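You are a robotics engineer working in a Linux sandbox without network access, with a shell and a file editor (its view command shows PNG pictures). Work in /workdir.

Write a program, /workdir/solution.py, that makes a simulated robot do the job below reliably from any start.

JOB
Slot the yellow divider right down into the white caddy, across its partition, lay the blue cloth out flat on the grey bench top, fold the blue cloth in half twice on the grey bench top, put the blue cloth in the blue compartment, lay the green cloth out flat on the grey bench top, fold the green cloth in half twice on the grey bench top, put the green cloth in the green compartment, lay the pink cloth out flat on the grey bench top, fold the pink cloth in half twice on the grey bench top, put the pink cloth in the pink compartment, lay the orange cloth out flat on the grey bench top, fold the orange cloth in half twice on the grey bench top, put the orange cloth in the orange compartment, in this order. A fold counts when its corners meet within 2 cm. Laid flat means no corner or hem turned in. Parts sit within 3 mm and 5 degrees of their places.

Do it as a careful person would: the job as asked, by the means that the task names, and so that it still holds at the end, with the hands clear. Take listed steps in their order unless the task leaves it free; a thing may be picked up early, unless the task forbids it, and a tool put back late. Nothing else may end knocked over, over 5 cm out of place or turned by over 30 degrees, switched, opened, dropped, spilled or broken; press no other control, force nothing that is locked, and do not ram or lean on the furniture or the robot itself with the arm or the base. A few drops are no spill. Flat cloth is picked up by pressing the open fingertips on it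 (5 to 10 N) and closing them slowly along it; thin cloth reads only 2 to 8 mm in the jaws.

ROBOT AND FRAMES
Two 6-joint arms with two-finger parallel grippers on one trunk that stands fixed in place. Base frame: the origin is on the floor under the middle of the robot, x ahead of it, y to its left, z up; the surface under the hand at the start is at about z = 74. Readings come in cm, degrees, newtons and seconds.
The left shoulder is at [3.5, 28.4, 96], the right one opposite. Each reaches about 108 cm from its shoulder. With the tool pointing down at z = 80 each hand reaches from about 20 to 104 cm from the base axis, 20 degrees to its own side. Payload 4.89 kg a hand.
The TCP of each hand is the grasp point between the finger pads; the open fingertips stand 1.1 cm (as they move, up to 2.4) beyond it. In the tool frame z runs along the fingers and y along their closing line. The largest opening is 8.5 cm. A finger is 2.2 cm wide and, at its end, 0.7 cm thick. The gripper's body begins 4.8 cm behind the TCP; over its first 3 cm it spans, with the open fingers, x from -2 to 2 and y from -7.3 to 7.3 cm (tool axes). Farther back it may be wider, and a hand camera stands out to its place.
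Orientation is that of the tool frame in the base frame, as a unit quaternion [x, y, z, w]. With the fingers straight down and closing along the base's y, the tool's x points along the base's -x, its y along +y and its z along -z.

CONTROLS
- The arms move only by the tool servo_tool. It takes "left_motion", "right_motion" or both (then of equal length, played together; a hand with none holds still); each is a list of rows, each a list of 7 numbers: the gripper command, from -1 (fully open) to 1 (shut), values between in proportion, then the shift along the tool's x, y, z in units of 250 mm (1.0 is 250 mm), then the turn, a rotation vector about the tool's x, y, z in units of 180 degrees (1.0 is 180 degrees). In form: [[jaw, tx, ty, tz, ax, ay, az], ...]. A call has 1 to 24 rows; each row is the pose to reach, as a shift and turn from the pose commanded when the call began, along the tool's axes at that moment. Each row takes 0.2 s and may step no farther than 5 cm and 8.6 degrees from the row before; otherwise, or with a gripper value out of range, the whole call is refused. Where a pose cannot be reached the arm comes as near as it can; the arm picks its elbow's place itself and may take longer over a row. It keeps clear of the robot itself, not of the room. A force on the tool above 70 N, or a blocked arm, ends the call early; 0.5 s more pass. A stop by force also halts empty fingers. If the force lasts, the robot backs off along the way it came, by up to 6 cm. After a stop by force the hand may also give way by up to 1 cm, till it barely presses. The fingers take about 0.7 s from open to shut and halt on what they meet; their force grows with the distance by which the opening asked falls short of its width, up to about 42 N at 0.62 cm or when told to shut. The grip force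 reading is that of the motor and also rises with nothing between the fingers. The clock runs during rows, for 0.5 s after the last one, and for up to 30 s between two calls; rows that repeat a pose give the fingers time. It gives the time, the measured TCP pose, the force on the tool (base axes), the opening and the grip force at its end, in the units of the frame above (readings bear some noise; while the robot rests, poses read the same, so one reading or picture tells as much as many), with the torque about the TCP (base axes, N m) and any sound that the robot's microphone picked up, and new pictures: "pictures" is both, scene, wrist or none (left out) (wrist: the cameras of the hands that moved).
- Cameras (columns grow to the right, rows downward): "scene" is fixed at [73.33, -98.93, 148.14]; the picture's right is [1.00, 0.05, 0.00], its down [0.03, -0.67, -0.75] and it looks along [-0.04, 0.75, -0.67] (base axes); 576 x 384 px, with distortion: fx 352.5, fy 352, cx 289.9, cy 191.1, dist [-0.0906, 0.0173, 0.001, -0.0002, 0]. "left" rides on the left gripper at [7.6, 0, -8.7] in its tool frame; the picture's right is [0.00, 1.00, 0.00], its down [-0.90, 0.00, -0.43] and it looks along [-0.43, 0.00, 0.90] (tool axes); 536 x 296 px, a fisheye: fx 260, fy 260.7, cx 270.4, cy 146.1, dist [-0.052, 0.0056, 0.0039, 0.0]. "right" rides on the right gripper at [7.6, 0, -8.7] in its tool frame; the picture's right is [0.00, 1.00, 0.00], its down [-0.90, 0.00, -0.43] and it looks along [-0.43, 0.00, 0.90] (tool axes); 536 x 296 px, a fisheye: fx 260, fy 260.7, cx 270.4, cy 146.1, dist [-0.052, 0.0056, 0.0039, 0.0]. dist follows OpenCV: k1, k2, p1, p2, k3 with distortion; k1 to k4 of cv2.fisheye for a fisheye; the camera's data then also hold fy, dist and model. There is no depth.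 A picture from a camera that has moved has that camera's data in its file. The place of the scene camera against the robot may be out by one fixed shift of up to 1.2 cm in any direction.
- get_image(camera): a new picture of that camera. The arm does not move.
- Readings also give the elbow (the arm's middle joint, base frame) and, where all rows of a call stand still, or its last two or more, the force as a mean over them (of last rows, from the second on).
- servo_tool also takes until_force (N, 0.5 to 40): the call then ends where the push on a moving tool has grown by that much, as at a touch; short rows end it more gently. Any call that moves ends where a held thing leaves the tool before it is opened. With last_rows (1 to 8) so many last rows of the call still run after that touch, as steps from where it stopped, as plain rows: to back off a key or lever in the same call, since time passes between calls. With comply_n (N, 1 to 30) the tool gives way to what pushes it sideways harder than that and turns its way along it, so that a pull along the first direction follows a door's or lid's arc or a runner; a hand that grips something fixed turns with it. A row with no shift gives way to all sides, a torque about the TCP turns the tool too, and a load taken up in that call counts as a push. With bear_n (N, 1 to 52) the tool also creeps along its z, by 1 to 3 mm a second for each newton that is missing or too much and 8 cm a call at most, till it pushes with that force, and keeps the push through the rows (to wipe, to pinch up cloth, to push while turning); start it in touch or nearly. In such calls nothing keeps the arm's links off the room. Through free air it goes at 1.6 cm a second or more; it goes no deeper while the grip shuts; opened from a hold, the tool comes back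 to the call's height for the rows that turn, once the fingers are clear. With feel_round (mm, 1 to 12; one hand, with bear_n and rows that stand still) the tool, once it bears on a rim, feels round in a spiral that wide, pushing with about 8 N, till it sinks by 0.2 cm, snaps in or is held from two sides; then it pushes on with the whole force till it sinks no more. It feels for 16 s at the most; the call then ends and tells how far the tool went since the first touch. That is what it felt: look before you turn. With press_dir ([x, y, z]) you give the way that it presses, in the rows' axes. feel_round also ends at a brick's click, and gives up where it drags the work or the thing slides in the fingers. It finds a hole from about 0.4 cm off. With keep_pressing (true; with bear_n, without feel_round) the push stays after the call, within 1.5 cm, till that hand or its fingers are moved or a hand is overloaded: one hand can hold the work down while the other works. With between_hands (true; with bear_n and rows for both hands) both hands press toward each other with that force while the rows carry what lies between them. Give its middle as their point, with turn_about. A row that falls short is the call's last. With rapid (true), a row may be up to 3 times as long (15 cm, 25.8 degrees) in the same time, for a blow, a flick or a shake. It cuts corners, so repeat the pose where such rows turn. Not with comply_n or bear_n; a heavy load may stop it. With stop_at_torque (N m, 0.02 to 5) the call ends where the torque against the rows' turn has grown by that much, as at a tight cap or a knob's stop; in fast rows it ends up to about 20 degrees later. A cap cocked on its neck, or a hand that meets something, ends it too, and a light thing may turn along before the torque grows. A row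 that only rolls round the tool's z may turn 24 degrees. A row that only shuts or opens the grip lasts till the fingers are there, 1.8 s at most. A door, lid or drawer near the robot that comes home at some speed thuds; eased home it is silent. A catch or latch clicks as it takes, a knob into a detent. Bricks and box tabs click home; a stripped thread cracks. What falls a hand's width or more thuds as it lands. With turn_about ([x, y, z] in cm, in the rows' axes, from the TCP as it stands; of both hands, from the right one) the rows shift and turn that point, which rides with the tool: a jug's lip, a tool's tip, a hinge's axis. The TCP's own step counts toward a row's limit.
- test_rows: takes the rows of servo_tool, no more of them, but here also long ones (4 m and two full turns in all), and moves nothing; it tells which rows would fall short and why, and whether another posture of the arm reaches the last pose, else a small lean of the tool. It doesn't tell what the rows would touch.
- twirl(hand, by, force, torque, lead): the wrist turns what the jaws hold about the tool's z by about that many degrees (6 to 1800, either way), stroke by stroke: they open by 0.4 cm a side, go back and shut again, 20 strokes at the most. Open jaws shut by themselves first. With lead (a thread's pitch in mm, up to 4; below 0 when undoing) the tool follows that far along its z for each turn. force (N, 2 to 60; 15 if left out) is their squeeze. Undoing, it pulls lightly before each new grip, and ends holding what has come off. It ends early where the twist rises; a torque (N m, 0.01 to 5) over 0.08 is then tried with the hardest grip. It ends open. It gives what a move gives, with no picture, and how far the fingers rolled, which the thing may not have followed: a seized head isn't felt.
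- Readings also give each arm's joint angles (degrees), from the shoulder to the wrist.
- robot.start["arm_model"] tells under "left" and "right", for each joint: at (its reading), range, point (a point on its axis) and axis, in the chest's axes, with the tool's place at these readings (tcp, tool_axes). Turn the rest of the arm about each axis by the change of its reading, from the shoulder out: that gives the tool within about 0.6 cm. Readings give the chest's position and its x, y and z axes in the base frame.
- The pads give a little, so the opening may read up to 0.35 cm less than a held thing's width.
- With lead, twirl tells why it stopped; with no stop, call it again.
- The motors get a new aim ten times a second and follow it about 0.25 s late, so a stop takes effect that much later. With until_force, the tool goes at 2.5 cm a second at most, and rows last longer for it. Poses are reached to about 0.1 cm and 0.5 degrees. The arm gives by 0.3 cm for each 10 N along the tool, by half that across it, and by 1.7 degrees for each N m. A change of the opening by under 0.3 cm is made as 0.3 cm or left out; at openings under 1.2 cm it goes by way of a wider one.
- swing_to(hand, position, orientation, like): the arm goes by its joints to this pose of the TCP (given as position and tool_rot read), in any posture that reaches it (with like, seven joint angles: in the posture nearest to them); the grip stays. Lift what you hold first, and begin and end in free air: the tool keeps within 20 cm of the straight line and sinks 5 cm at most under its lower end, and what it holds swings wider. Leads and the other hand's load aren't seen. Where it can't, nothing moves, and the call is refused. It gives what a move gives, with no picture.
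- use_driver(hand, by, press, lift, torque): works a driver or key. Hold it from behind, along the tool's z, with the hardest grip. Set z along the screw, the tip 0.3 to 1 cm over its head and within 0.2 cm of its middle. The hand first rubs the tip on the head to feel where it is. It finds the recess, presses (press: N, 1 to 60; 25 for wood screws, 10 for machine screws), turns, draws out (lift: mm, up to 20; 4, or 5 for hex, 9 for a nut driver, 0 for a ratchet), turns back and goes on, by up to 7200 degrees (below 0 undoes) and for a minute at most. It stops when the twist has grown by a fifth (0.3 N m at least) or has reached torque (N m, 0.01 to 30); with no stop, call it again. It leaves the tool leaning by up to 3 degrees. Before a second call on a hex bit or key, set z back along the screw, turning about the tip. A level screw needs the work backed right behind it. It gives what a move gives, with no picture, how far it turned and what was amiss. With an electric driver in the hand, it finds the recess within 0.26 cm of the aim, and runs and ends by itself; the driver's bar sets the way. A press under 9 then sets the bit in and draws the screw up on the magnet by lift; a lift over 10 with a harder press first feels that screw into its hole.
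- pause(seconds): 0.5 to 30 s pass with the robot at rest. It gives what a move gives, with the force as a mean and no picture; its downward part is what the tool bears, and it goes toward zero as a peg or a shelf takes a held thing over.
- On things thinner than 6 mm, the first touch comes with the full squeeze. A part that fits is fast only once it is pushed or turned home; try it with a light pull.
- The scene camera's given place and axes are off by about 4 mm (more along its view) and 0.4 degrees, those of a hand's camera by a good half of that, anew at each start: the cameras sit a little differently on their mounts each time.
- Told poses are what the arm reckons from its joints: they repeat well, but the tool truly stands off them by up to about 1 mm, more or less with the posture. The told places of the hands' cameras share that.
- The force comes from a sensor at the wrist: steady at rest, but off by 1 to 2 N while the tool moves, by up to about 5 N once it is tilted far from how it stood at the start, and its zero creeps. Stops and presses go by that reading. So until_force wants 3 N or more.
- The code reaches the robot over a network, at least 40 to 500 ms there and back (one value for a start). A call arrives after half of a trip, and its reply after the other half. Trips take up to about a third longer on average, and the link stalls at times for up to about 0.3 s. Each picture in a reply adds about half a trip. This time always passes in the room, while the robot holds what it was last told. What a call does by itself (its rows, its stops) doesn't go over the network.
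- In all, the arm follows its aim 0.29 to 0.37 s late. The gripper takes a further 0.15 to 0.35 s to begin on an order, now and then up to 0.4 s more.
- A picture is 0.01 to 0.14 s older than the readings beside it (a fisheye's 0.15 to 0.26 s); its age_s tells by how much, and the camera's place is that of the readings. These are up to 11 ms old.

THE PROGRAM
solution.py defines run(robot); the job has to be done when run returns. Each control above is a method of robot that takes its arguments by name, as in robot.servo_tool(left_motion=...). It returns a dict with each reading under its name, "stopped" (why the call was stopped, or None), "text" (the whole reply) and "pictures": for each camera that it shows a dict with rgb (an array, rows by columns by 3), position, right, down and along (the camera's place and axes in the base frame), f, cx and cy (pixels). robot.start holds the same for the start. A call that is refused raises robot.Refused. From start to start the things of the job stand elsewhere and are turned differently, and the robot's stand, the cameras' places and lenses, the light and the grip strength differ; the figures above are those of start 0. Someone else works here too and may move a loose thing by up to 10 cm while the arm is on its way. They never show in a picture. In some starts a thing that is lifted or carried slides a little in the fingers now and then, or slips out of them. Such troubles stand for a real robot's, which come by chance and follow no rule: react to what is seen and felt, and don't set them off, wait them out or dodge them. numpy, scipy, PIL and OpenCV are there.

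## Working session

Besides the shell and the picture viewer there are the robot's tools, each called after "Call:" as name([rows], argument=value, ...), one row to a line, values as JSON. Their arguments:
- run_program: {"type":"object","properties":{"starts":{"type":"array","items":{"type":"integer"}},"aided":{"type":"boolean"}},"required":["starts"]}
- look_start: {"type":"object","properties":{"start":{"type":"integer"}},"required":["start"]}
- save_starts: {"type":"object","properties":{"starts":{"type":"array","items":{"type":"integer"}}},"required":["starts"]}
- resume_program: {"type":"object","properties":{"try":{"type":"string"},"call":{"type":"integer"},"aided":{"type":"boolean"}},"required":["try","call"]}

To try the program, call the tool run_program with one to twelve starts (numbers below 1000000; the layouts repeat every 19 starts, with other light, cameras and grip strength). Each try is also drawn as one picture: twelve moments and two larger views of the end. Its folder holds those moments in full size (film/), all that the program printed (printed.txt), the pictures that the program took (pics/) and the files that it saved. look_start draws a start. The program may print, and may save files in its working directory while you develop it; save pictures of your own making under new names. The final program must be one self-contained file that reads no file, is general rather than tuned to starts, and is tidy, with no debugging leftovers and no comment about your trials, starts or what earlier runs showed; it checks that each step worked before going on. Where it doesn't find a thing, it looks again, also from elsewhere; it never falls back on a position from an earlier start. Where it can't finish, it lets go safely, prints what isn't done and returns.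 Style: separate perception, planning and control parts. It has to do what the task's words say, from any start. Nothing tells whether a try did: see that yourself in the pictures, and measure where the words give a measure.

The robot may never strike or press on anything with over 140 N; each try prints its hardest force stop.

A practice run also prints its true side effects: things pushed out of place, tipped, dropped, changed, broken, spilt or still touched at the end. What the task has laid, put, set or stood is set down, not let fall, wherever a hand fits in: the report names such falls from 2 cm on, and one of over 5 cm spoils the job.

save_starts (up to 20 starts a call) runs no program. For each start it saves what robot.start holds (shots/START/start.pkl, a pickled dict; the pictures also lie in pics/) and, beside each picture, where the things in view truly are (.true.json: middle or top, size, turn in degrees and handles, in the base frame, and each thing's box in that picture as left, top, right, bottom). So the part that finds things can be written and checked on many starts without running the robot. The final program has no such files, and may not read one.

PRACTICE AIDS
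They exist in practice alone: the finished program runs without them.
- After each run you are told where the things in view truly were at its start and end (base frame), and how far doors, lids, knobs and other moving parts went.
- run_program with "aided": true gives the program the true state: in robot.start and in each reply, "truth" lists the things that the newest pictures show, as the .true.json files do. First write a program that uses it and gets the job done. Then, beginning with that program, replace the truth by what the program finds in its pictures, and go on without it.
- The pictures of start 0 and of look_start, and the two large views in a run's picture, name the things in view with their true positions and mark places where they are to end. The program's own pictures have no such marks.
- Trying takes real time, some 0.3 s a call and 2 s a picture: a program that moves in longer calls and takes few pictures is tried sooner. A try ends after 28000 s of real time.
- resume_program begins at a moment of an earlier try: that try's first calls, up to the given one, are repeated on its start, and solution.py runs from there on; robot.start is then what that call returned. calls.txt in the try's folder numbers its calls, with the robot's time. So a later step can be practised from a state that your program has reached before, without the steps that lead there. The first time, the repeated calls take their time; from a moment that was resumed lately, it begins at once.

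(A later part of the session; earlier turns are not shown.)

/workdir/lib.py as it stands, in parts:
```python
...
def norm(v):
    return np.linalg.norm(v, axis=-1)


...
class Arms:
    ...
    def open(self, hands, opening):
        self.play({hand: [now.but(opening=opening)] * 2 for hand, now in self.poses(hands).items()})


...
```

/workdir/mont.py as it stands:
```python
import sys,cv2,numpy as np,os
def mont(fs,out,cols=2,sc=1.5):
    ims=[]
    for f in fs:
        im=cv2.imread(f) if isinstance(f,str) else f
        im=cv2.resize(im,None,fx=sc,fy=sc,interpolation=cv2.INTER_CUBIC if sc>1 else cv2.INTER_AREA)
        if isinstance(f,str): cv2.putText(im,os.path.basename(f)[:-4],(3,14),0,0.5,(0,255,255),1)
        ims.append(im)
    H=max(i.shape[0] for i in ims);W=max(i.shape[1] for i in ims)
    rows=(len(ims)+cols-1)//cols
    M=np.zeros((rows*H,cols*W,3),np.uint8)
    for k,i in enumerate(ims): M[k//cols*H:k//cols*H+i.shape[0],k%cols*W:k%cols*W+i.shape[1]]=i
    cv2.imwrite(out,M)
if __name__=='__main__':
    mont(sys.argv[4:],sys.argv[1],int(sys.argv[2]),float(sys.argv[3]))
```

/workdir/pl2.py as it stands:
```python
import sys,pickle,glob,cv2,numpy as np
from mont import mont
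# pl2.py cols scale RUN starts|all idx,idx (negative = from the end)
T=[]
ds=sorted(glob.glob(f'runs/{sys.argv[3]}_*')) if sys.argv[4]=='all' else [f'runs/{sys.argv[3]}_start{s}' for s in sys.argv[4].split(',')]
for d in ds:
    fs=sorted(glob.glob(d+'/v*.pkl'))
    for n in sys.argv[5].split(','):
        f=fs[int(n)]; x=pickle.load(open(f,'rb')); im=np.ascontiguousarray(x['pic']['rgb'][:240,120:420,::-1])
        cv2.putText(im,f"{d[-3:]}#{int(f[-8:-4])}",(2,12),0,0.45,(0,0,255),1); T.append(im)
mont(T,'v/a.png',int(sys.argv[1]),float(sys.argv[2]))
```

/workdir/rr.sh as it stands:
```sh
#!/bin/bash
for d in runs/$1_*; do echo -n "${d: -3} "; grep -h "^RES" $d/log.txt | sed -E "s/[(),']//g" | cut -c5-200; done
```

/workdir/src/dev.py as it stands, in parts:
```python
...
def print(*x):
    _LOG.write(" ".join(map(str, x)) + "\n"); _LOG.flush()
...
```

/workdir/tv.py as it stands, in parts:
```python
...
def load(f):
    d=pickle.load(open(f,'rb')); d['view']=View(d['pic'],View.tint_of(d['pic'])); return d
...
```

Call:
run_program(starts=[209,229,211,212,213,215,216,218,220,222,226,227], aided=true)

```text
start 209: the program ran to its end; ended at 177 s after 78 calls; force stops 0; side effects: none; picture: runs/040_start209/film.png
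truly, at the start (base frame, cm): yellow divider middle [64.0, -21.0, 77.2], turned -90.0 degrees; blue cloth middle [54.8, 20.2, 75.8], its own corners [[59.8, 21.9, 74.1], [52.1, 24.3, 74.1], [45.1, 11.2, 74.3], [65.0, 14.9, 74.1]], 36% lying open; grey bench top top [70.0, -12.7, 74.0], turned -90.0 degrees; blue compartment top [55.6, -33.6, 74.4], turned -90.0 degrees; green cloth middle [74.4, 30.7, 75.7], its own corners [[78.0, 31.1, 74.1], [74.8, 24.8, 74.1], [80.7, 28.3, 77.3], [77.4, 41.4, 74.1]], 24% lying open; green compartment top [55.6, -50.4, 74.4], turned -90.0 degrees; pink cloth middle [86.8, 13.5, 75.4], its own corners [[82.6, 21.9, 74.1], [83.2, 12.2, 74.1], [92.4, 2.2, 74.1], [97.4, 11.3, 74.5]], 29% lying open; pink compartment top [72.4, -33.6, 74.4], turned -90.0 degrees; orange cloth middle [86.2, -12.5, 75.5], its own corners [[84.2, -3.5, 74.1], [90.4, -11.4, 74.1], [91.0, -22.7, 74.5], [74.4, -9.6, 74.1]], 38% lying open; orange compartment top [72.4, -50.4, 74.4], turned -90.0 degrees; white cloth caddy middle [64.0, -42.0, 76.0], turned -90.0 degrees; divider stand middle [64.0, -21.0, 75.1], turned -90.0 degrees
truly, at the end (base frame, cm): yellow divider middle [64.0, -21.0, 77.2], turned -90.0 degrees; blue cloth middle [56.0, -33.5, 74.9], its own corners [[50.7, -38.8, 75.7], [50.1, -38.7, 74.5], [49.7, -39.6, 74.6], [49.6, -38.8, 75.9]], 26% lying open; grey bench top top [70.0, -12.7, 74.0], turned -90.0 degrees; blue compartment top [55.7, -33.6, 74.4], turned -90.0 degrees; green cloth middle [74.4, 30.7, 75.7], its own corners [[78.0, 31.1, 74.1], [74.8, 24.8, 74.1], [80.7, 28.3, 77.3], [77.4, 41.4, 74.1]], 24% lying open; green compartment top [55.7, -50.4, 74.4], turned -90.0 degrees; pink cloth middle [86.8, 13.5,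 75.3], its own corners [[82.6, 21.9, 74.1], [83.2, 12.2, 74.1], [92.4, 2.2, 74.1], [97.4, 11.3, 74.5]], 29% lying open; pink compartment top [72.5, -33.6, 74.4], turned -90.0 degrees; orange cloth middle [86.2, -12.5, 75.5], its own corners [[84.2, -3.5, 74.1], [90.4, -11.4, 74.1], [91.0, -22.7, 74.5], [74.4, -9.6, 74.1]], 38% lying open; orange compartment top [72.5, -50.4, 74.4], turned -90.0 degrees; divider stand middle [64.0, -21.0, 75.1], turned -90.0 degrees; white cloth caddy middle [64.1, -42.0, 76.0], turned -90.0 degrees

start 229: the program ran to its end; ended at 218 s after 84 calls; force stops 0; side effects: none; picture: runs/040_start229/film.png
truly, at the start (base frame, cm): yellow divider middle [64.0, -16.0, 77.2], turned -90.0 degrees; blue cloth middle [54.8, 25.2, 75.8], its own corners [[59.8, 26.9, 74.1], [52.1, 29.3, 74.1], [45.1, 16.2, 74.3], [65.0, 19.9, 74.1]], 36% lying open; grey bench top top [70.0, -7.7, 74.0], turned -90.0 degrees; blue compartment top [55.6, -28.6, 74.4], turned -90.0 degrees; green cloth middle [74.2, 36.4, 75.7], its own corners [[77.2, 35.9, 74.1], [71.4, 27.7, 76.2], [79.7, 33.1, 78.0], [76.8, 47.6, 74.1]], 25% lying open; green compartment top [55.6, -45.4, 74.4], turned -90.0 degrees; pink cloth middle [90.0, 17.8, 75.4], its own corners [[85.2, 23.8, 74.1], [84.4, 16.0, 74.1], [97.6, 8.1, 74.1], [98.3, 11.3, 74.2]], 26% lying open; pink compartment top [72.4, -28.6, 74.4], turned -90.0 degrees; orange cloth middle [86.2, -7.5, 75.5], its own corners [[84.2, 1.5, 74.1], [90.4, -6.4, 74.1], [91.0, -17.7, 74.5], [74.4, -4.6, 74.1]], 38% lying open; orange compartment top [72.4, -45.4, 74.4], turned -90.0 degrees; divider stand middle [64.0, -16.0, 75.1], turned -90.0 degrees; white cloth caddy middle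 [64.0, -37.0, 76.0], turned -90.0 degrees
truly, at the end (base frame, cm): yellow divider middle [64.0, -16.0, 77.2], turned -90.0 degrees; blue cloth middle [54.7, -28.9, 74.9], its own corners [[50.1, -34.9, 75.7], [48.0, -34.5, 75.0], [48.8, -35.0, 74.7], [48.8, -35.1, 75.8]], 26% lying open; grey bench top top [70.0, -7.7, 74.0], turned -90.0 degrees; blue compartment top [55.6, -28.6, 74.4], turned -90.0 degrees; green cloth middle [74.2, 36.4, 75.7], its own corners [[77.2, 35.9, 74.1], [71.4, 27.7, 76.2], [79.7, 33.1, 78.0], [76.8, 47.6, 74.1]], 25% lying open; green compartment top [55.6, -45.4, 74.4], turned -90.0 degrees; pink cloth middle [90.0, 17.8, 75.4], its own corners [[85.2, 23.8, 74.1], [84.4, 16.0, 74.1], [97.6, 8.1, 74.1], [98.3, 11.3, 74.2]], 26% lying open; pink compartment top [72.4, -28.6, 74.4], turned -90.0 degrees; orange cloth middle [86.2, -7.5, 75.5], its own corners [[84.2, 1.5, 74.1], [90.4, -6.4, 74.1], [91.0, -17.7, 74.5], [74.4, -4.6, 74.1]], 38% lying open; orange compartment top [72.4, -45.4, 74.4], turned -90.0 degrees; divider stand middle [64.0, -16.0, 75.1], turned -90.0 degrees; white cloth caddy middle [64.0, -37.0, 76.0], turned -90.0 degrees

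start 211: the program ran to its end; ended at 186 s after 77 calls; force stops 0; side effects: none; picture: runs/040_start211/film.png
truly, at the start (base frame, cm): yellow divider middle [59.0, -21.0, 77.2], turned -90.0 degrees; blue cloth middle [49.8, 20.2, 75.8], its own corners [[54.8, 21.9, 74.1], [47.1, 24.3, 74.1], [40.1, 11.2, 74.3], [60.0, 14.9, 74.1]], 36% lying open; grey bench top top [65.0, -12.7, 74.0], turned -90.0 degrees; blue compartment top [50.6, -33.6, 74.4], turned -90.0 degrees; green cloth middle [69.5, 30.8, 75.8], its own corners [[71.9, 30.5, 74.1], [69.9, 24.2, 74.3], [74.8, 31.1, 78.0], [73.6, 40.7, 74.1]], 22% lying open; green compartment top [50.6, -50.4, 74.4], turned -90.0 degrees; pink cloth middle [82.7, 11.2, 75.4], its own corners [[78.9, 18.0, 74.1], [79.5, 10.2, 74.1], [89.2, -0.3, 74.1], [80.2, 9.1, 75.0]], 22% lying open; pink compartment top [67.4, -33.6, 74.4], turned -90.0 degrees; orange cloth middle [81.2, -12.5, 75.5], its own corners [[79.2, -3.5, 74.1], [85.4, -11.4, 74.1], [86.0, -22.7, 74.5], [69.4, -9.6, 74.1]], 38% lying open; orange compartment top [67.4, -50.4, 74.4], turned -90.0 degrees; divider stand middle [59.0, -21.0, 75.1], turned -90.0 degrees; white cloth caddy middle [59.0, -42.0, 76.0], turned -90.0 degrees
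truly, at the end (base frame, cm): yellow divider middle [59.0, -21.0, 77.2], turned -90.0 degrees; blue cloth middle [51.2, -33.9, 74.9], its own corners [[45.9, -39.1, 75.7], [44.4, -39.5, 75.1], [44.7, -40.2, 75.0], [45.8, -39.3, 75.7]], 27% lying open; grey bench top top [65.0, -12.7, 74.0], turned -90.0 degrees; blue compartment top [50.9, -33.6, 74.4], turned -90.0 degrees; green cloth middle [69.5, 30.8, 75.8], its own corners [[71.9, 30.5, 74.1], [69.9, 24.2, 74.3], [74.8, 31.1, 78.0], [73.6, 40.7, 74.1]], 22% lying open; green compartment top [50.8, -50.4, 74.4], turned -90.0 degrees; pink cloth middle [82.7, 11.2, 75.4], its own corners [[78.9, 18.0, 74.1], [79.5, 10.2, 74.1], [89.2, -0.3, 74.1], [80.3, 9.1, 75.0]], 22% lying open; pink compartment top [67.7, -33.6, 74.4], turned -90.0 degrees; orange cloth middle [81.2, -12.5, 75.5], its own corners [[79.2, -3.5, 74.1], [85.4, -11.4, 74.1], [86.0, -22.7, 74.5], [69.4, -9.6, 74.1]], 38% lying open; orange compartment top [67.6, -50.4, 74.4], turned -90.0 degrees; divider stand middle [59.0, -21.0, 75.1], turned -90.0 degrees; white cloth caddy middle [59.2, -42.0, 76.0], turned -90.0 degrees

start 212: the program ran to its end; ended at 191 s after 77 calls; force stops 0; side effects: none; picture: runs/040_start212/film.png
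truly, at the start (base frame, cm): yellow divider middle [49.0, -21.0, 77.2], turned -90.0 degrees; blue cloth middle [39.7, 20.2, 75.8], its own corners [[44.8, 21.9, 74.1], [37.1, 24.3, 74.1], [30.1, 11.2, 74.3], [50.0, 14.9, 74.1]], 36% lying open; grey bench top top [55.0, -12.7, 74.0], turned -90.0 degrees; blue compartment top [40.6, -33.6, 74.4], turned -90.0 degrees; green cloth middle [60.5, 28.4, 75.6], its own corners [[64.4, 20.8, 74.1], [68.2, 32.6, 75.7], [51.0, 37.6, 74.1], [49.9, 19.9, 76.7]], 46% lying open; green compartment top [40.6, -50.4, 74.4], turned -90.0 degrees; pink cloth middle [67.0, 11.4, 75.5], its own corners [[63.3, 19.5, 74.1], [63.6, 12.1, 74.1], [72.3, -0.1, 74.1], [75.3, 4.7, 74.8]], 24% lying open; pink compartment top [57.4, -33.6, 74.4], turned -90.0 degrees; orange cloth middle [71.2, -12.5, 75.5], its own corners [[69.2, -3.4, 74.1], [75.4, -11.4, 74.1], [76.0, -22.7, 74.5], [59.4, -9.6, 74.1]], 38% lying open; orange compartment top [57.4, -50.4, 74.4], turned -90.0 degrees; white cloth caddy middle [49.0, -42.0, 76.0], turned -90.0 degrees; divider stand middle [49.0, -21.0, 75.1], turned -90.0 degrees
truly, at the end (base frame, cm): yellow divider middle [49.0, -21.0, 77.2], turned -90.0 degrees; blue cloth middle [40.5, -33.9, 75.2], its own corners [[36.2, -39.7, 76.5], [36.1, -38.9, 75.6], [34.6, -40.2, 74.9], [34.7, -38.7, 76.1]], 26% lying open; grey bench top top [55.0, -12.7, 74.0], turned -90.0 degrees; blue compartment top [40.6, -33.6, 74.4], turned -90.0 degrees; green cloth middle [60.5, 28.4, 75.6], its own corners [[64.4, 20.8, 74.1], [68.2, 32.6, 75.7], [51.0, 37.6, 74.1], [49.9, 19.9, 76.8]], 46% lying open; green compartment top [40.6, -50.4, 74.4], turned -90.0 degrees; pink cloth middle [67.0, 11.3,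 75.3], its own corners [[63.3, 19.5, 74.1], [63.6, 12.1, 74.1], [72.2, -0.1, 74.1], [74.8, 3.8, 74.8]], 24% lying open; pink compartment top [57.4, -33.6, 74.4], turned -90.0 degrees; orange cloth middle [71.2, -12.5, 75.5], its own corners [[69.2, -3.3, 74.1], [75.4, -11.4, 74.1], [76.0, -22.7, 74.5], [59.4, -9.6, 74.1]], 38% lying open; orange compartment top [57.4, -50.4, 74.4], turned -90.0 degrees; white cloth caddy middle [49.0, -42.0, 76.0], turned -90.0 degrees; divider stand middle [49.0, -21.0, 75.1], turned -90.0 degrees

start 213: the program ran to its end; ended at 168 s after 77 calls; force stops 0; side effects: none; picture: runs/040_start213/film.png
truly, at the start (base frame, cm): yellow divider middle [54.0, -21.0, 77.2], turned -90.0 degrees; blue cloth middle [44.7, 20.2, 75.8], its own corners [[49.8, 21.9, 74.1], [42.1, 24.3, 74.1], [35.1, 11.2, 74.3], [55.0, 14.9, 74.1]], 36% lying open; grey bench top top [60.0, -12.7, 74.0], turned -90.0 degrees; blue compartment top [45.6, -33.6, 74.4], turned -90.0 degrees; green cloth middle [64.0, 30.7, 75.8], its own corners [[67.1, 31.2, 74.1], [64.9, 24.2, 74.1], [69.5, 27.5, 77.5], [69.0, 39.3, 74.1]], 23% lying open; green compartment top [45.6, -50.4, 74.4], turned -90.0 degrees; pink cloth middle [78.2, 12.8, 75.4], its own corners [[73.9, 19.5, 74.1], [71.7, 11.4, 74.1], [84.6, 2.1, 74.1], [87.1, 7.4, 74.5]], 29% lying open; pink compartment top [62.4, -33.6, 74.4], turned -90.0 degrees; orange cloth middle [76.2, -12.5, 75.5], its own corners [[74.2, -3.4, 74.1], [80.4, -11.4, 74.1], [81.0, -22.7, 74.5], [64.4, -9.6, 74.1]], 38% lying open; orange compartment top [62.4, -50.4, 74.4], turned -90.0 degrees; white cloth caddy middle [54.0, -42.0, 76.0], turned -90.0 degrees; divider stand middle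 [54.0, -21.0, 75.1], turned -90.0 degrees
truly, at the end (base frame, cm): yellow divider middle [54.0, -21.0, 77.2], turned -90.0 degrees; blue cloth middle [46.2, -33.9, 74.9], its own corners [[40.9, -39.7, 75.6], [40.4, -39.6, 75.1], [41.1, -41.2, 74.7], [41.2, -40.6, 75.2]], 27% lying open; grey bench top top [60.0, -12.7, 74.0], turned -90.0 degrees; blue compartment top [45.7, -33.6, 74.4], turned -90.0 degrees; green cloth middle [64.0, 30.7, 75.8], its own corners [[67.1, 31.2, 74.1], [64.9, 24.2, 74.1], [69.5, 27.5, 77.5], [69.0, 39.3, 74.1]], 23% lying open; green compartment top [45.7, -50.4, 74.4], turned -90.0 degrees; pink cloth middle [78.3, 12.8, 75.3], its own corners [[73.9, 19.5, 74.1], [71.7, 11.5, 74.1], [84.6, 2.1, 74.1], [87.2, 7.4, 74.5]], 29% lying open; pink compartment top [62.5, -33.6, 74.4], turned -90.0 degrees; orange cloth middle [76.2, -12.5, 75.5], its own corners [[74.2, -3.4, 74.1], [80.4, -11.4, 74.1], [81.0, -22.7, 74.5], [64.4, -9.6, 74.1]], 38% lying open; orange compartment top [62.5, -50.4, 74.4], turned -90.0 degrees; divider stand middle [54.0, -21.0, 75.1], turned -90.0 degrees; white cloth caddy middle [54.1, -42.0, 76.0], turned -90.0 degrees

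start 215: the program ran to its end; ended at 184 s after 79 calls; force stops 0; side effects: none; picture: runs/040_start215/film.png
truly, at the start (base frame, cm): yellow divider middle [64.0, -11.0, 77.2], turned -90.0 degrees; blue cloth middle [54.8, 30.2, 75.8], its own corners [[59.8, 31.9, 74.1], [52.1, 34.3, 74.1], [45.1, 21.2, 74.3], [65.0, 24.9, 74.1]], 36% lying open; grey bench top top [70.0, -2.7, 74.0], turned -90.0 degrees; blue compartment top [55.6, -23.6, 74.4], turned -90.0 degrees; green cloth middle [74.6, 41.8, 75.8], its own corners [[77.4, 41.0, 74.1], [74.8, 34.7, 75.9], [80.1, 39.5, 77.0], [76.5, 53.4, 74.1]], 23% lying open; green compartment top [55.6, -40.4, 74.4], turned -90.0 degrees; pink cloth middle [87.3, 23.2, 75.5], its own corners [[83.5, 29.7, 74.1], [82.3, 21.4, 74.1], [92.1, 11.0, 74.1], [97.1, 23.5, 74.5]], 30% lying open; pink compartment top [72.4, -23.6, 74.4], turned -90.0 degrees; orange cloth middle [86.2, -2.5, 75.5], its own corners [[84.2, 6.5, 74.1], [90.4, -1.4, 74.1], [91.0, -12.7, 74.5], [74.4, 0.4, 74.1]], 38% lying open; orange compartment top [72.4, -40.4, 74.4], turned -90.0 degrees; divider stand middle [64.0, -11.0, 75.1], turned -90.0 degrees; white cloth caddy middle [64.0, -32.0, 76.0], turned -90.0 degrees
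truly, at the end (base frame, cm): yellow divider middle [64.0, -11.0, 77.2], turned -90.0 degrees; blue cloth middle [55.2, -23.9, 74.9], its own corners [[50.2, -30.1, 75.8], [48.7, -29.2, 74.7], [49.3, -29.9, 74.6], [49.4, -30.5, 75.7]], 27% lying open; grey bench top top [70.0, -2.7, 74.0], turned -90.0 degrees; blue compartment top [55.6, -23.6, 74.4], turned -90.0 degrees; green cloth middle [74.6, 41.8, 75.8], its own corners [[77.4, 41.0, 74.1], [74.8, 34.7, 75.9], [80.1, 39.5, 77.0], [76.5, 53.4, 74.1]], 23% lying open; green compartment top [55.6, -40.4, 74.4], turned -90.0 degrees; pink cloth middle [87.4, 23.2, 75.5], its own corners [[83.5, 29.7, 74.1], [82.3, 21.4, 74.1], [92.1, 11.0, 74.1], [97.1, 23.5, 74.5]], 30% lying open; pink compartment top [72.4, -23.6, 74.4], turned -90.0 degrees; orange cloth middle [86.2, -2.5, 75.5], its own corners [[84.2, 6.6, 74.1], [90.4, -1.4, 74.1], [91.0, -12.7, 74.5], [74.4, 0.4, 74.1]], 38% lying open; orange compartment top [72.4, -40.4, 74.4], turned -90.0 degrees; divider stand middle [64.0, -11.0, 75.1], turned -90.0 degrees; white cloth caddy middle [64.0, -32.0, 76.0], turned -90.0 degrees

start 216: the program ran to its end; ended at 168 s after 77 calls; force stops 0; side effects: none; picture: runs/040_start216/film.png
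truly, at the start (base frame, cm): yellow divider middle [69.0, -21.0, 77.2], turned -90.0 degrees; blue cloth middle [59.8, 20.2, 75.8], its own corners [[64.8, 21.9, 74.1], [57.1, 24.3, 74.1], [50.1, 11.2, 74.3], [70.0, 14.9, 74.1]], 36% lying open; grey bench top top [75.0, -12.7, 74.0], turned -90.0 degrees; blue compartment top [60.6, -33.6, 74.4], turned -90.0 degrees; green cloth middle [78.9, 31.6, 75.9], its own corners [[82.5, 31.7, 74.1], [79.4, 25.6, 77.6], [84.2, 27.3, 76.5], [82.5, 41.9, 74.1]], 23% lying open; green compartment top [60.6, -50.4, 74.4], turned -90.0 degrees; pink cloth middle [89.5, 9.6, 75.3], its own corners [[85.5, 15.8, 74.3], [85.7, 7.3, 74.1], [94.9, -1.4, 74.1], [100.4, 7.4, 74.3]], 29% lying open; pink compartment top [77.4, -33.6, 74.4], turned -90.0 degrees; orange cloth middle [91.2, -12.5, 75.5], its own corners [[89.2, -3.5, 74.1], [95.4, -11.4, 74.1], [96.0, -22.7, 74.5], [79.4, -9.6, 74.1]], 38% lying open; orange compartment top [77.4, -50.4, 74.4], turned -90.0 degrees; white cloth caddy middle [69.0, -42.0, 76.0], turned -90.0 degrees; divider stand middle [69.0, -21.0, 75.1], turned -90.0 degrees
truly, at the end (base frame, cm): yellow divider middle [69.0, -21.0, 77.2], turned -90.0 degrees; blue cloth middle [60.9, -33.9, 75.0], its own corners [[54.7, -29.3, 74.5], [55.3, -28.5, 75.1], [54.8, -26.9, 75.0], [56.9, -29.5, 75.1]], 28% lying open; grey bench top top [75.0, -12.7, 74.0], turned -90.0 degrees; blue compartment top [61.0, -33.5, 74.4], turned -90.0 degrees; green cloth middle [78.9, 31.6, 75.9], its own corners [[82.5, 31.7, 74.1], [79.4, 25.6, 77.6], [84.2, 27.3, 76.5], [82.5, 41.9, 74.1]], 23% lying open; green compartment top [60.8, -50.3, 74.4], turned -90.0 degrees; pink cloth middle [89.5, 9.6, 75.3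], its own corners [[85.5, 15.8, 74.3], [85.7, 7.3, 74.1], [94.9, -1.4, 74.1], [100.4, 7.4, 74.3]], 30% lying open; pink compartment top [77.8, -33.7, 74.4], turned -90.0 degrees; orange cloth middle [91.2, -12.5, 75.5], its own corners [[89.2, -3.4, 74.1], [95.4, -11.4, 74.1], [96.0, -22.7, 74.5], [79.4, -9.6, 74.1]], 38% lying open; orange compartment top [77.6, -50.5, 74.4], turned -90.0 degrees; white cloth caddy middle [69.3, -42.0, 76.0], turned -90.0 degrees; divider stand middle [69.0, -21.0, 75.1], turned -90.0 degrees

start 218: the program ran to its end; ended at 179 s after 77 calls; force stops 0; side effects: none; picture: runs/040_start218/film.png
truly, at the start (base frame, cm): yellow divider middle [54.0, -16.0, 77.2], turned -90.0 degrees; blue cloth middle [44.8, 25.2, 75.8], its own corners [[49.8, 26.9, 74.1], [42.1, 29.3, 74.1], [35.1, 16.2, 74.3], [55.0, 19.9, 74.1]], 36% lying open; grey bench top top [60.0, -7.7, 74.0], turned -90.0 degrees; blue compartment top [45.6, -28.6, 74.4], turned -90.0 degrees; green cloth middle [63.8, 36.5, 75.6], its own corners [[67.5, 36.3, 74.1], [65.3, 29.6, 74.3], [69.4, 35.0, 77.9], [67.6, 46.0, 74.1]], 23% lying open; green compartment top [45.6, -45.4, 74.4], turned -90.0 degrees; pink cloth middle [76.7, 16.8, 75.6], its own corners [[73.0, 23.8, 74.1], [71.7, 15.9, 74.1], [82.7, 5.8, 74.1], [85.5, 11.7, 75.4]], 24% lying open; pink compartment top [62.4, -28.6, 74.4], turned -90.0 degrees; orange cloth middle [76.2, -7.5, 75.5], its own corners [[74.2, 1.5, 74.1], [80.4, -6.4, 74.1], [81.0, -17.7, 74.5], [64.4, -4.6, 74.1]], 38% lying open; orange compartment top [62.4, -45.4, 74.4], turned -90.0 degrees; white cloth caddy middle [54.0, -37.0, 76.0], turned -90.0 degrees; divider stand middle [54.0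, -16.0, 75.1], turned -90.0 degrees
truly, at the end (base frame, cm): yellow divider middle [54.0, -16.0, 77.2], turned -90.0 degrees; blue cloth middle [45.5, -28.5, 74.9], its own corners [[39.3, -34.3, 75.6], [40.6, -34.7, 74.5], [40.7, -35.2, 74.6], [39.5, -34.9, 75.6]], 27% lying open; grey bench top top [60.0, -7.7, 74.0], turned -90.0 degrees; blue compartment top [45.6, -28.6, 74.4], turned -90.0 degrees; green cloth middle [63.8, 36.5, 75.6], its own corners [[67.5, 36.3, 74.1], [65.3, 29.6, 74.3], [69.4, 35.0, 77.9], [67.6, 46.0, 74.1]], 23% lying open; green compartment top [45.6, -45.4, 74.4], turned -90.0 degrees; pink cloth middle [77.0, 17.0, 75.4], its own corners [[73.0, 23.8, 74.1], [71.3, 16.5, 74.1], [82.7, 5.8, 74.1], [86.0, 11.8, 74.6]], 25% lying open; pink compartment top [62.4, -28.6, 74.4], turned -90.0 degrees; orange cloth middle [76.2, -7.5, 75.5], its own corners [[74.2, 1.6, 74.1], [80.4, -6.4, 74.1], [81.0, -17.7, 74.5], [64.4, -4.6, 74.1]], 38% lying open; orange compartment top [62.4, -45.4, 74.4], turned -90.0 degrees; divider stand middle [54.0, -16.0, 75.1], turned -90.0 degrees; white cloth caddy middle [54.0, -37.0, 76.0], turned -90.0 degrees

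start 220: the program ran to its end; ended at 190 s after 81 calls; force stops 0; side effects: none; picture: runs/040_start220/film.png
truly, at the start (base frame, cm): yellow divider middle [64.0, -26.0, 77.2], turned -90.0 degrees; blue cloth middle [54.7, 15.2, 75.8], its own corners [[59.8, 16.9, 74.1], [52.1, 19.4, 74.1], [45.1, 6.2, 74.3], [65.0, 9.9, 74.1]], 36% lying open; grey bench top top [70.0, -17.7, 74.0], turned -90.0 degrees; blue compartment top [55.6, -38.6, 74.4], turned -90.0 degrees; green cloth middle [74.5, 26.7, 75.8], its own corners [[77.3, 26.2, 74.1], [75.3, 19.3, 74.4], [79.8, 23.8, 78.0], [75.1, 38.8, 74.1]], 23% lying open; green compartment top [55.6, -55.4, 74.4], turned -90.0 degrees; pink cloth middle [85.3, 7.6, 75.2], its own corners [[81.3, 14.0, 74.1], [80.4, 6.9, 74.1], [90.2, -4.0, 74.1], [94.1, 2.7, 75.3]], 25% lying open; pink compartment top [72.4, -38.6, 74.4], turned -90.0 degrees; orange cloth middle [86.2, -17.5, 75.5], its own corners [[84.2, -8.4, 74.1], [90.4, -16.4, 74.1], [91.0, -27.7, 74.5], [74.4, -14.6, 74.1]], 38% lying open; orange compartment top [72.4, -55.4, 74.4], turned -90.0 degrees; divider stand middle [64.0, -26.0, 75.1], turned -90.0 degrees; white cloth caddy middle [64.0, -47.0, 76.0], turned -90.0 degrees
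truly, at the end (base frame, cm): yellow divider middle [64.0, -26.0, 77.2], turned -90.0 degrees; blue cloth middle [55.9, -39.1, 74.9], its own corners [[50.3, -44.7, 76.1], [49.6, -43.7, 75.1], [50.2, -45.9, 74.7], [50.1, -45.4, 75.6]], 26% lying open; grey bench top top [70.0, -17.7, 74.0], turned -90.0 degrees; blue compartment top [55.8, -38.5, 74.4], turned -90.0 degrees; green cloth middle [74.5, 26.7, 75.8], its own corners [[77.3, 26.2, 74.1], [75.3, 19.3, 74.4], [79.8, 23.8, 78.0], [75.1, 38.8, 74.1]], 23% lying open; green compartment top [55.7, -55.3, 74.4], turned -90.0 degrees; pink cloth middle [85.3, 7.6, 75.2], its own corners [[81.3, 14.0, 74.1], [80.2, 7.0, 74.1], [90.2, -4.0, 74.1], [94.1, 2.7, 75.2]], 26% lying open; pink compartment top [72.6, -38.6, 74.4], turned -90.0 degrees; orange cloth middle [86.2, -17.5, 75.5], its own corners [[84.2, -8.4, 74.1], [90.4, -16.4, 74.1], [91.0, -27.7, 74.5], [74.4, -14.6, 74.1]], 38% lying open; orange compartment top [72.5, -55.4, 74.4], turned -90.0 degrees; divider stand middle [64.0, -26.0, 75.1], turned -90.0 degrees; white cloth caddy middle [64.2, -47.0, 76.0], turned -90.0 degrees

start 222: the program ran to its end; ended at 224 s after 84 calls; force stops 0; side effects: none; picture: runs/040_start222/film.png
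truly, at the start (base frame, cm): yellow divider middle [69.0, -16.0, 77.2], turned -90.0 degrees; blue cloth middle [59.7, 25.2, 75.8], its own corners [[64.8, 26.9, 74.1], [57.1, 29.4, 74.1], [50.1, 16.2, 74.3], [70.0, 19.9, 74.1]], 36% lying open; grey bench top top [75.0, -7.7, 74.0], turned -90.0 degrees; blue compartment top [60.6, -28.6, 74.4], turned -90.0 degrees; green cloth middle [78.7, 36.3, 75.7], its own corners [[82.2, 36.0, 74.1], [80.5, 29.7, 74.4], [83.6, 34.7, 79.4], [82.6, 47.0, 74.1]], 27% lying open; green compartment top [60.6, -45.4, 74.4], turned -90.0 degrees; pink cloth middle [92.3, 18.5, 75.3], its own corners [[86.2, 22.8, 74.3], [85.2, 16.6, 74.1], [100.9, 10.0, 74.1], [101.8, 12.9, 74.2]], 27% lying open; pink compartment top [77.4, -28.6, 74.4], turned -90.0 degrees; orange cloth middle [91.2, -7.5, 75.5], its own corners [[89.2, 1.6, 74.1], [95.4, -6.4, 74.1], [96.0, -17.7, 74.5], [79.4, -4.6, 74.1]], 38% lying open; orange compartment top [77.4, -45.4, 74.4], turned -90.0 degrees; white cloth caddy middle [69.0, -37.0, 76.0], turned -90.0 degrees; divider stand middle [69.0, -16.0, 75.1], turned -90.0 degrees
truly, at the end (base frame, cm): yellow divider middle [69.0, -16.0, 77.2], turned -90.0 degrees; blue cloth middle [60.4, -28.8, 74.9], its own corners [[55.2, -34.3, 75.8], [54.6, -34.9, 74.7], [54.8, -35.5, 74.7], [55.3, -35.6, 75.7]], 26% lying open; grey bench top top [75.0, -7.7, 74.0], turned -90.0 degrees; blue compartment top [60.6, -28.6, 74.4], turned -90.0 degrees; green cloth middle [78.7, 36.3, 75.7], its own corners [[82.2, 36.0, 74.1], [80.5, 29.7, 74.4], [83.6, 34.7, 79.4], [82.6, 47.0, 74.1]], 27% lying open; green compartment top [60.6, -45.4, 74.4], turned -90.0 degrees; pink cloth middle [92.3, 18.5, 75.3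], its own corners [[86.2, 22.8, 74.3], [85.2, 16.6, 74.1], [100.9, 10.0, 74.1], [101.8, 12.9, 74.2]], 27% lying open; pink compartment top [77.4, -28.6, 74.4], turned -90.0 degrees; orange cloth middle [91.2, -7.5, 75.5], its own corners [[89.2, 1.6, 74.1], [95.4, -6.4, 74.1], [96.0, -17.7, 74.5], [79.4, -4.6, 74.1]], 38% lying open; orange compartment top [77.4, -45.4, 74.4], turned -90.0 degrees; divider stand middle [69.0, -16.0, 75.1], turned -90.0 degrees; white cloth caddy middle [69.0, -37.0, 76.0], turned -90.0 degrees

start 226: the program ran to its end; ended at 200 s after 83 calls; force stops 0; side effects: none; picture: runs/040_start226/film.png
truly, at the start (base frame, cm): yellow divider middle [54.0, -26.0, 77.2], turned -90.0 degrees; blue cloth middle [44.8, 15.2, 75.8], its own corners [[49.8, 16.9, 74.1], [42.1, 19.3, 74.1], [35.1, 6.2, 74.3], [55.0, 9.9, 74.1]], 36% lying open; grey bench top top [60.0, -17.7, 74.0], turned -90.0 degrees; blue compartment top [45.6, -38.6, 74.4], turned -90.0 degrees; green cloth middle [70.9, 23.4, 75.6], its own corners [[75.9, 22.5, 74.1], [68.7, 16.3, 74.1], [75.5, 20.4, 76.1], [79.1, 30.3, 74.1]], 25% lying open; green compartment top [45.6, -55.4, 74.4], turned -90.0 degrees; pink cloth middle [74.9, 4.0, 75.2], its own corners [[70.5, 10.0, 74.2], [66.8, 4.4, 74.1], [80.3, -7.6, 74.3], [82.1, -4.0, 74.2]], 28% lying open; pink compartment top [62.4, -38.6, 74.4], turned -90.0 degrees; orange cloth middle [76.2, -17.5, 75.5], its own corners [[74.2, -8.5, 74.1], [80.4, -16.4, 74.1], [81.0, -27.7, 74.5], [64.4, -14.6, 74.1]], 38% lying open; orange compartment top [62.4, -55.4, 74.4], turned -90.0 degrees; white cloth caddy middle [54.0, -47.0, 76.0], turned -90.0 degrees; divider stand middle [54.0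, -26.0, 75.1], turned -90.0 degrees
truly, at the end (base frame, cm): yellow divider middle [54.0, -26.0, 77.2], turned -90.0 degrees; blue cloth middle [45.3, -39.0, 74.9], its own corners [[40.2, -44.3, 75.7], [37.7, -43.7, 75.5], [39.7, -45.9, 74.5], [40.1, -44.9, 75.7]], 28% lying open; grey bench top top [60.0, -17.7, 74.0], turned -90.0 degrees; blue compartment top [45.8, -38.6, 74.4], turned -90.0 degrees; green cloth middle [70.9, 23.5, 75.6], its own corners [[75.9, 22.3, 74.1], [68.7, 16.3, 74.1], [75.7, 21.0, 76.1], [79.1, 30.3, 74.1]], 25% lying open; green compartment top [45.7, -55.4, 74.4], turned -90.0 degrees; pink cloth middle [74.9, 4.0, 75.1], its own corners [[70.5, 10.0, 74.2], [66.8, 4.4, 74.1], [80.3, -7.6, 74.3], [82.1, -4.0, 74.2]], 28% lying open; pink compartment top [62.6, -38.6, 74.4], turned -90.0 degrees; orange cloth middle [76.2, -17.5, 75.5], its own corners [[74.2, -8.5, 74.1], [80.4, -16.4, 74.1], [81.0, -27.7, 74.5], [64.4, -14.6, 74.1]], 38% lying open; orange compartment top [62.5, -55.4, 74.4], turned -90.0 degrees; white cloth caddy middle [54.2, -47.0, 76.0], turned -90.0 degrees; divider stand middle [54.0, -26.0, 75.1], turned -90.0 degrees

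start 227: the program ran to its end; ended at 182 s after 80 calls; force stops 0; side effects: none; picture: runs/040_start227/film.png
truly, at the start (base frame, cm): yellow divider middle [69.0, -31.0, 77.2], turned -90.0 degrees; blue cloth middle [59.8, 10.2, 75.8], its own corners [[64.8, 11.9, 74.1], [57.1, 14.4, 74.1], [50.1, 1.2, 74.3], [70.0, 4.9, 74.1]], 36% lying open; grey bench top top [75.0, -22.7, 74.0], turned -90.0 degrees; blue compartment top [60.6, -43.6, 74.4], turned -90.0 degrees; green cloth middle [78.9, 21.3, 75.7], its own corners [[82.6, 21.0, 74.1], [79.7, 14.3, 74.1], [84.7, 22.3, 79.0], [82.0, 32.5, 74.1]], 26% lying open; green compartment top [60.6, -60.4, 74.4], turned -90.0 degrees; pink cloth middle [90.8, 3.2, 75.5], its own corners [[84.7, 9.0, 74.5], [80.3, 3.9, 74.1], [98.4, -5.8, 74.1], [101.1, 4.2, 74.3]], 35% lying open; pink compartment top [77.4, -43.6, 74.4], turned -90.0 degrees; orange cloth middle [91.2, -22.5, 75.5], its own corners [[89.2, -13.4, 74.1], [95.4, -21.4, 74.1], [96.0, -32.7, 74.5], [79.5, -19.6, 74.1]], 38% lying open; orange compartment top [77.4, -60.4, 74.4], turned -90.0 degrees; divider stand middle [69.0, -31.0, 75.1], turned -90.0 degrees; white cloth caddy middle [69.0, -52.0, 76.0], turned -90.0 degrees
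truly, at the end (base frame, cm): yellow divider middle [69.0, -31.0, 77.2], turned -90.0 degrees; blue cloth middle [60.7, -43.9, 74.9], its own corners [[54.1, -37.6, 74.5], [55.6, -39.1, 76.2], [55.3, -38.0, 75.7], [54.3, -37.5, 74.8]], 26% lying open; grey bench top top [75.0, -22.7, 74.0], turned -90.0 degrees; blue compartment top [60.6, -43.6, 74.4], turned -90.0 degrees; green cloth middle [78.9, 21.3, 75.7], its own corners [[82.6, 21.0, 74.1], [79.7, 14.3, 74.1], [84.7, 22.3, 79.0], [82.0, 32.5, 74.1]], 26% lying open; green compartment top [60.6, -60.4, 74.4], turned -90.0 degrees; pink cloth middle [90.8, 3.2, 75.4], its own corners [[84.7, 9.0, 74.5], [80.0, 4.0, 74.1], [98.4, -5.8, 74.1], [101.1, 4.2, 74.3]], 35% lying open; pink compartment top [77.4, -43.6, 74.4], turned -90.0 degrees; orange cloth middle [91.2, -22.5, 75.5], its own corners [[89.2, -13.4, 74.1], [95.4, -21.4, 74.1], [96.0, -32.7, 74.5], [79.5, -19.6, 74.1]], 38% lying open; orange compartment top [77.4, -60.4, 74.4], turned -90.0 degrees; white cloth caddy middle [69.0, -52.0, 76.0], turned -90.0 degrees; divider stand middle [69.0, -31.0, 75.1], turned -90.0 degrees
```

```bash
cd /workdir && ./rr.sh 040
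```

```text
209 d 59 0.43/0.35 [0.4 0.3] M 1.1 1.5 [-0.4 0.4 0.2][-0.6 0.0 0.4] z[1.2 1.2 0.3 0.1] E-0.4 top 1.5
    3.3 [0.64 0.61] 0.61 M 1.2 1.7  2.7 M 1.3 1.7 [0.1 0.1 0.9][-0.6 0.5 0.4] z[1.7 1.9 0.6 0.5] 2.6 E-1.1 [0.5 -0.0]
211 d 58 0.41/0.44 [0.4 0.2] M 1.1 1.4 [-0.7 -0.5 -0.0][-0.6 -0.5 0.2] z[1.2 1.1 0.4 0.2] E-0.3 top 1.8
    3.3 [0.59 0.59] 0.56 M 1.7 1.8  2.2 M 1.6 1.8 [-0.3 -0.1 0.7][-1.5 -1.4 -0.3] z[1.7 1.7 1.0 1.1] 2.0 E-0.4 [0.5 -0.4]
212 d 58 0.77/0.44 [0.6 0.3] M 2.1 2.1 [-0.5 -1.4 0.6][-0.7 -0.5 0.2] z[1.0 0.7 0.6 0.4] E-0.3 top 2.0
    3.9 [0.84 0.84] 0.77 M 2.0 2.4  3.7 M 2.0 2.3 [0.8 -0.4 1.0][0.0 1.3 1.7] z[2.5 2.1 0.9 1.6] 3.7 E-0.0 [-0.0 -0.3]
213 d 58 0.76/0.28 [0.4 0.3] M 1.5 1.6 [-0.9 -0.2 0.5][0.0 0.3 0.3] z[1.2 0.8 0.5 0.3] E-0.3 top 1.4
    3.3 [0.69 0.69] 0.69 M 1.8 1.9  2.2 M 1.7 1.8 [0.1 1.0 1.6][-0.5 -0.8 -0.6] z[1.6 1.2 0.7 1.1] 2.1 E1.0 [0.6 -0.4]
215 d 60 0.36/0.32 [0.5 0.3] M 1.4 1.7 [0.5 1.4 0.1][-0.1 -0.0 0.3] z[1.5 1.0 0.3 0.1] E-0.2 top 1.9
    3.9 [0.6 0.6] 0.56 M 1.7 2.1  2.2 M 1.7 2.1 [1.0 1.3 0.7][-1.5 -0.6 -0.6] z[1.8 1.7 0.6 0.7] 2.2 E0.5 [-0.4 -0.1]
216 d 58 0.43/0.32 [0.3 0.4] M 1.2 1.8 [-0.3 0.4 -0.5][-0.1 0.8 0.6] z[0.6 1.6 0.1 0.1] E0.4 top 2.2
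    3.3 [0.32 0.32] 0.32 M 3.3 3.3  2.4 M 3.3 3.3 [0.9 2.3 0.4][-0.4 0.5 -2.2] z[1.1 1.0 1.1 0.5] 2.5 E-0.6 [0.4 -0.4]
218 d 58 0.36/0.24 [0.5 0.2] M 1.8 2.1 [-0.3 0.4 0.1][1.6 1.7 0.5] z[1.1 1.3 0.2 0.1] E0.4 top 1.9
    3.9 [0.36 0.36] 0.36 M 1.7 1.9  3.2 M 1.7 1.9 [-0.5 0.1 0.5][1.3 1.1 -0.1] z[1.6 1.6 0.6 0.5] 2.1 E-0.8 [-0.2 0.1]
220 d 62 0.39/0.39 [0.5 0.3] M 1.7 2.2 [-1.1 0.4 0.5][0.6 0.2 0.1] z[1.8 1.2 0.3 0.1] E0.2 top 1.8
    3.3 [0.64 0.64] 0.6 M 2.3 2.3  2.1 M 2.3 2.3 [1.0 1.7 2.2][-0.7 -0.5 -0.5] z[2.1 1.6 0.7 1.1] 2.1 E-0.0 [0.2 -0.4]
222 d 65 0.32/0.32 [0.5 0.3] M 1.7 1.8 [-1.3 0.3 -0.4][0.5 0.2 0.6] z[1.2 1.2 0.2 0.1] E-0.3 top 1.7
    3.9 [0.4 0.4] 0.4 M 1.3 1.7  2.9 M 1.3 1.7 [-0.6 0.7 0.6][-0.6 -0.6 -0.2] z[1.8 1.7 0.7 0.7] 2.3 E-0.0 [-0.2 -0.4]
226 d 63 0.41/0.41 [0.5 0.3] M 1.8 1.9 [-1.5 -0.3 0.3][0.4 0.3 0.4] z[1.1 1.3 0.3 0.1] E-0.3 top 1.5
    3.3 [0.59 0.44] 0.44 M 2.9 3.1  2.3 M 3.0 3.1 [0.8 1.4 2.4][-2.4 -2.3 -1.8] z[1.7 1.7 0.5 1.5] 2.2 E1.9 [-0.3 -0.3]
227 d 61 0.44/0.21 [0.5 0.3] M 2.4 2.9 [-2.2 -0.9 -0.3][-0.7 -0.1 0.4] z[1.9 1.0 0.3 0.2] E1.0 top 2.3
    3.9 [0.53 0.53] 0.53 M 2.1 2.7  2.6 M 2.1 2.7 [-1.6 -0.5 0.1][-1.3 -1.2 -0.2] z[2.2 1.7 0.8 0.5] 2.6 E-1.0 [-0.1 -0.3]
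229 d 65 0.39/0.44 [0.4 0.2] M 1.3 1.6 [-1.1 0.1 -0.4][0.2 -0.3 -0.0] z[1.2 1.6 0.3 0.1] E0.0 top 1.9
    3.9 [0.83 0.81] 0.81 M 2.1 2.2  2.3 M 2.1 2.2 [0.2 0.5 0.4][-2.1 -0.9 -0.8] z[1.7 1.8 0.7 1.0] 2.1 E-0.2 [-0.8 -0.3]
```

```bash
cd /workdir && cat > t20.py <<'EOF'
import sys, glob, pickle, re, numpy as np
np.set_printoptions(precision=1, suppress=True, linewidth=200)
def f(v): return "[" + " ".join(f"{x:4.1f}" for x in v) + "]"
for run in sys.argv[1:]:
  for d in sorted(glob.glob(f"runs/{run}_start*")):
    fs = sorted(glob.glob(d + "/v*.pkl")); P = [pickle.load(open(x, "rb")) for x in fs]
    C = [np.array(p["truth"]["blue cloth"]["own_corners"]) for p in P]; M = [np.array(p["truth"]["blue cloth"]["centre"]) for p in P]
    hi = [i for i, c in enumerate(C) if c[:, 2].min() > 77.5]
    if not hi: continue
    i = hi[0]; c0 = C[i-1]; b = np.argmin(c0[:, 2])
    # layer order from the doubled state
    j = max(k for k in range(i) if 0.45 < P[k]["truth"]["blue cloth"]["lies_open"] < 0.6); cd = C[j]
    moved = np.argsort(np.linalg.norm(cd[:, :2] - c0[:, :2], axis=1)); st, mv = moved[:2], moved[2:]
    bot, third = sorted(st, key=lambda k: c0[k, 2]); top = [k for k in mv if (k - bot) % 2 == 1][0]; sec = [k for k in mv if k != top][0]
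    o = [top, sec, third, bot]; s = np.sign(C[-1][:, 1].mean() - M[-1][1])
    h = C[i][o] - M[i]; e = C[-1][o] - M[-1]
    print(d[-3:], "hang x", f(h[:, 0]), "y", f(s * h[:, 1]), "z", f(h[:, 2]), "| end x", f(e[:, 0]), "y", f(s * e[:, 1]))
EOF
python3 t20.py 040 039; python3 pl2.py 4 0.75 040 all -2
```

```text
209 hang x [-2.7 -1.6 -0.2  0.1] y [ 5.8  4.8  5.9  4.8] z [-3.8 -5.9 -6.1 -6.6] | end x [-5.3 -6.4 -6.3 -5.9] y [ 5.3  5.3  6.1  5.2]
211 hang x [-1.6 -1.1 -0.6 -0.3] y [ 5.3  4.9  6.3  5.4] z [-4.6 -5.2 -6.0 -6.8] | end x [-5.3 -5.4 -6.5 -6.8] y [ 5.2  5.4  6.3  5.6]
212 hang x [-1.9 -0.7 -1.2 -0.1] y [ 6.3  4.9  6.5  5.0] z [-3.2 -5.5 -5.5 -6.7] | end x [-4.3 -5.8 -5.9 -4.4] y [ 5.8  4.8  6.3  5.0]
213 hang x [-2.9 -1.8 -1.6 -0.4] y [ 5.7  5.5  6.4  5.4] z [-4.0 -5.1 -4.8 -6.4] | end x [-5.3 -5.0 -5.1 -5.8] y [ 5.8  6.7  7.3  5.7]
215 hang x [-1.3 -1.1 -0.2 -0.3] y [ 5.8  6.2  5.6  4.9] z [-4.6 -5.8 -6.0 -6.4] | end x [-5.0 -5.8 -5.9 -6.5] y [ 6.2  6.6  6.0  5.3]
216 hang x [-0.1 -0.2  0.5  2.0] y [ 3.8  5.7  4.0  4.5] z [-4.8 -6.0 -6.3 -6.4] | end x [-5.6 -6.1 -4.0 -6.2] y [ 5.4  7.0  4.4  4.6]
218 hang x [-1.5 -1.4 -0.2  0.0] y [ 5.2  5.9  6.1  5.8] z [-5.9 -6.1 -5.0 -5.0] | end x [-6.2 -6.0 -4.8 -4.9] y [ 5.8  6.4  6.7  6.2]
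220 hang x [-1.9 -1.5 -0.6  0.2] y [ 5.7  5.8  6.1  5.3] z [-4.8 -5.5 -5.4 -6.0] | end x [-5.6 -5.8 -5.7 -6.3] y [ 5.6  6.3  6.8  4.6]
222 hang x [-2.0 -2.2 -1.0 -0.4] y [ 4.7  6.6  6.4  5.9] z [-4.6 -4.2 -5.1 -5.5] | end x [-5.2 -5.1 -5.6 -5.8] y [ 5.5  6.8  6.7  6.1]
226 hang x [-1.0 -0.7  0.4  0.7] y [ 5.3  5.2  6.1  4.3] z [-4.6 -5.2 -5.7 -8.4] | end x [-5.1 -5.2 -5.6 -7.6] y [ 5.3  5.9  6.9  4.7]
227 hang x [-1.7  0.1 -0.1  1.3] y [ 4.5  5.5  5.9  5.9] z [-4.3 -5.1 -6.3 -6.8] | end x [-5.1 -5.4 -6.4 -6.6] y [ 4.8  5.9  6.4  6.3]
229 hang x [-1.4 -0.9  0.6  0.6] y [ 6.3  5.4  5.4  5.2] z [-3.8 -6.2 -6.1 -6.8] | end x [-4.6 -5.9 -5.9 -6.7] y [ 6.0  6.2  6.1  5.6]
209 hang x [-0.8 -0.3  0.9  1.3] y [ 5.2  4.8  5.1  4.2] z [-5.2 -6.3 -5.9 -6.2] | end x [-5.1 -5.6 -5.9 -5.2] y [ 6.5  6.5  6.0  4.3]
211 hang x [-1.3 -1.7  0.0  0.3] y [ 5.0  5.0  5.7  4.4] z [-4.3 -5.9 -6.1 -6.7] | end x [-4.9 -6.3 -6.3 -6.6] y [ 5.5  5.7  6.2  2.7]
212 hang x [-0.9 -1.0 -1.0 -0.2] y [ 4.7  5.3  6.6  5.4] z [-3.1 -4.5 -5.6 -7.5] | end x [-2.4 -4.5 -6.3 -7.4] y [ 5.8  6.1  7.0  5.3]
213 hang x [-1.5 -1.9 -0.8 -0.9] y [ 5.5  6.0  6.2  4.6] z [-3.5 -4.5 -5.7 -7.2] | end x [-3.6 -4.9 -6.3 -7.1] y [ 6.6  6.9  6.2  4.4]
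215 hang x [-1.3 -1.6  0.9  0.9] y [ 3.6  3.2  6.2  5.0] z [-4.8 -5.7 -5.7 -6.7] | end x [-4.3 -5.6 -5.0 -6.2] y [ 5.9  5.2  7.1  5.7]
216 hang x [-2.2 -1.5 -0.7  0.2] y [ 4.5  4.4  5.5  4.9] z [-5.2 -5.6 -5.7 -6.6] | end x [-6.0 -6.0 -5.7 -5.6] y [ 5.6  5.7  6.5  5.5]
218 hang x [-1.1 -1.1 -0.2  0.3] y [ 5.5  6.2  5.5  4.6] z [-5.1 -5.2 -5.1 -5.5] | end x [-5.7 -5.4 -5.2 -5.5] y [ 6.1  6.9  6.4  5.1]
220 hang x [-1.4  0.2  0.6  0.4] y [ 6.4  6.3  6.2  5.9] z [-4.9 -5.0 -4.6 -5.1] | end x [-5.5 -5.2 -5.0 -5.3] y [ 6.4  6.8  6.5  6.1]
222 hang x [-1.2 -0.8 -0.2  0.6] y [ 4.7  6.4  6.0  6.2] z [-5.2 -4.9 -5.6 -5.6] | end x [-6.2 -5.8 -6.3 -6.2] y [ 4.6  6.2  5.7  5.9]
226 hang x [-1.4 -0.6  0.0  0.2] y [ 5.3  6.2  6.1  5.6] z [-4.8 -4.9 -5.4 -5.6] | end x [-5.8 -5.3 -5.5 -5.8] y [ 5.2  6.4  6.7  6.1]
227 hang x [-2.4 -0.1  0.5  2.6] y [ 4.3  5.4  5.8  5.7] z [-5.0 -5.6 -5.6 -5.7] | end x [-5.9 -5.8 -5.7 -6.0] y [ 4.2  5.9  6.5  6.1]
```

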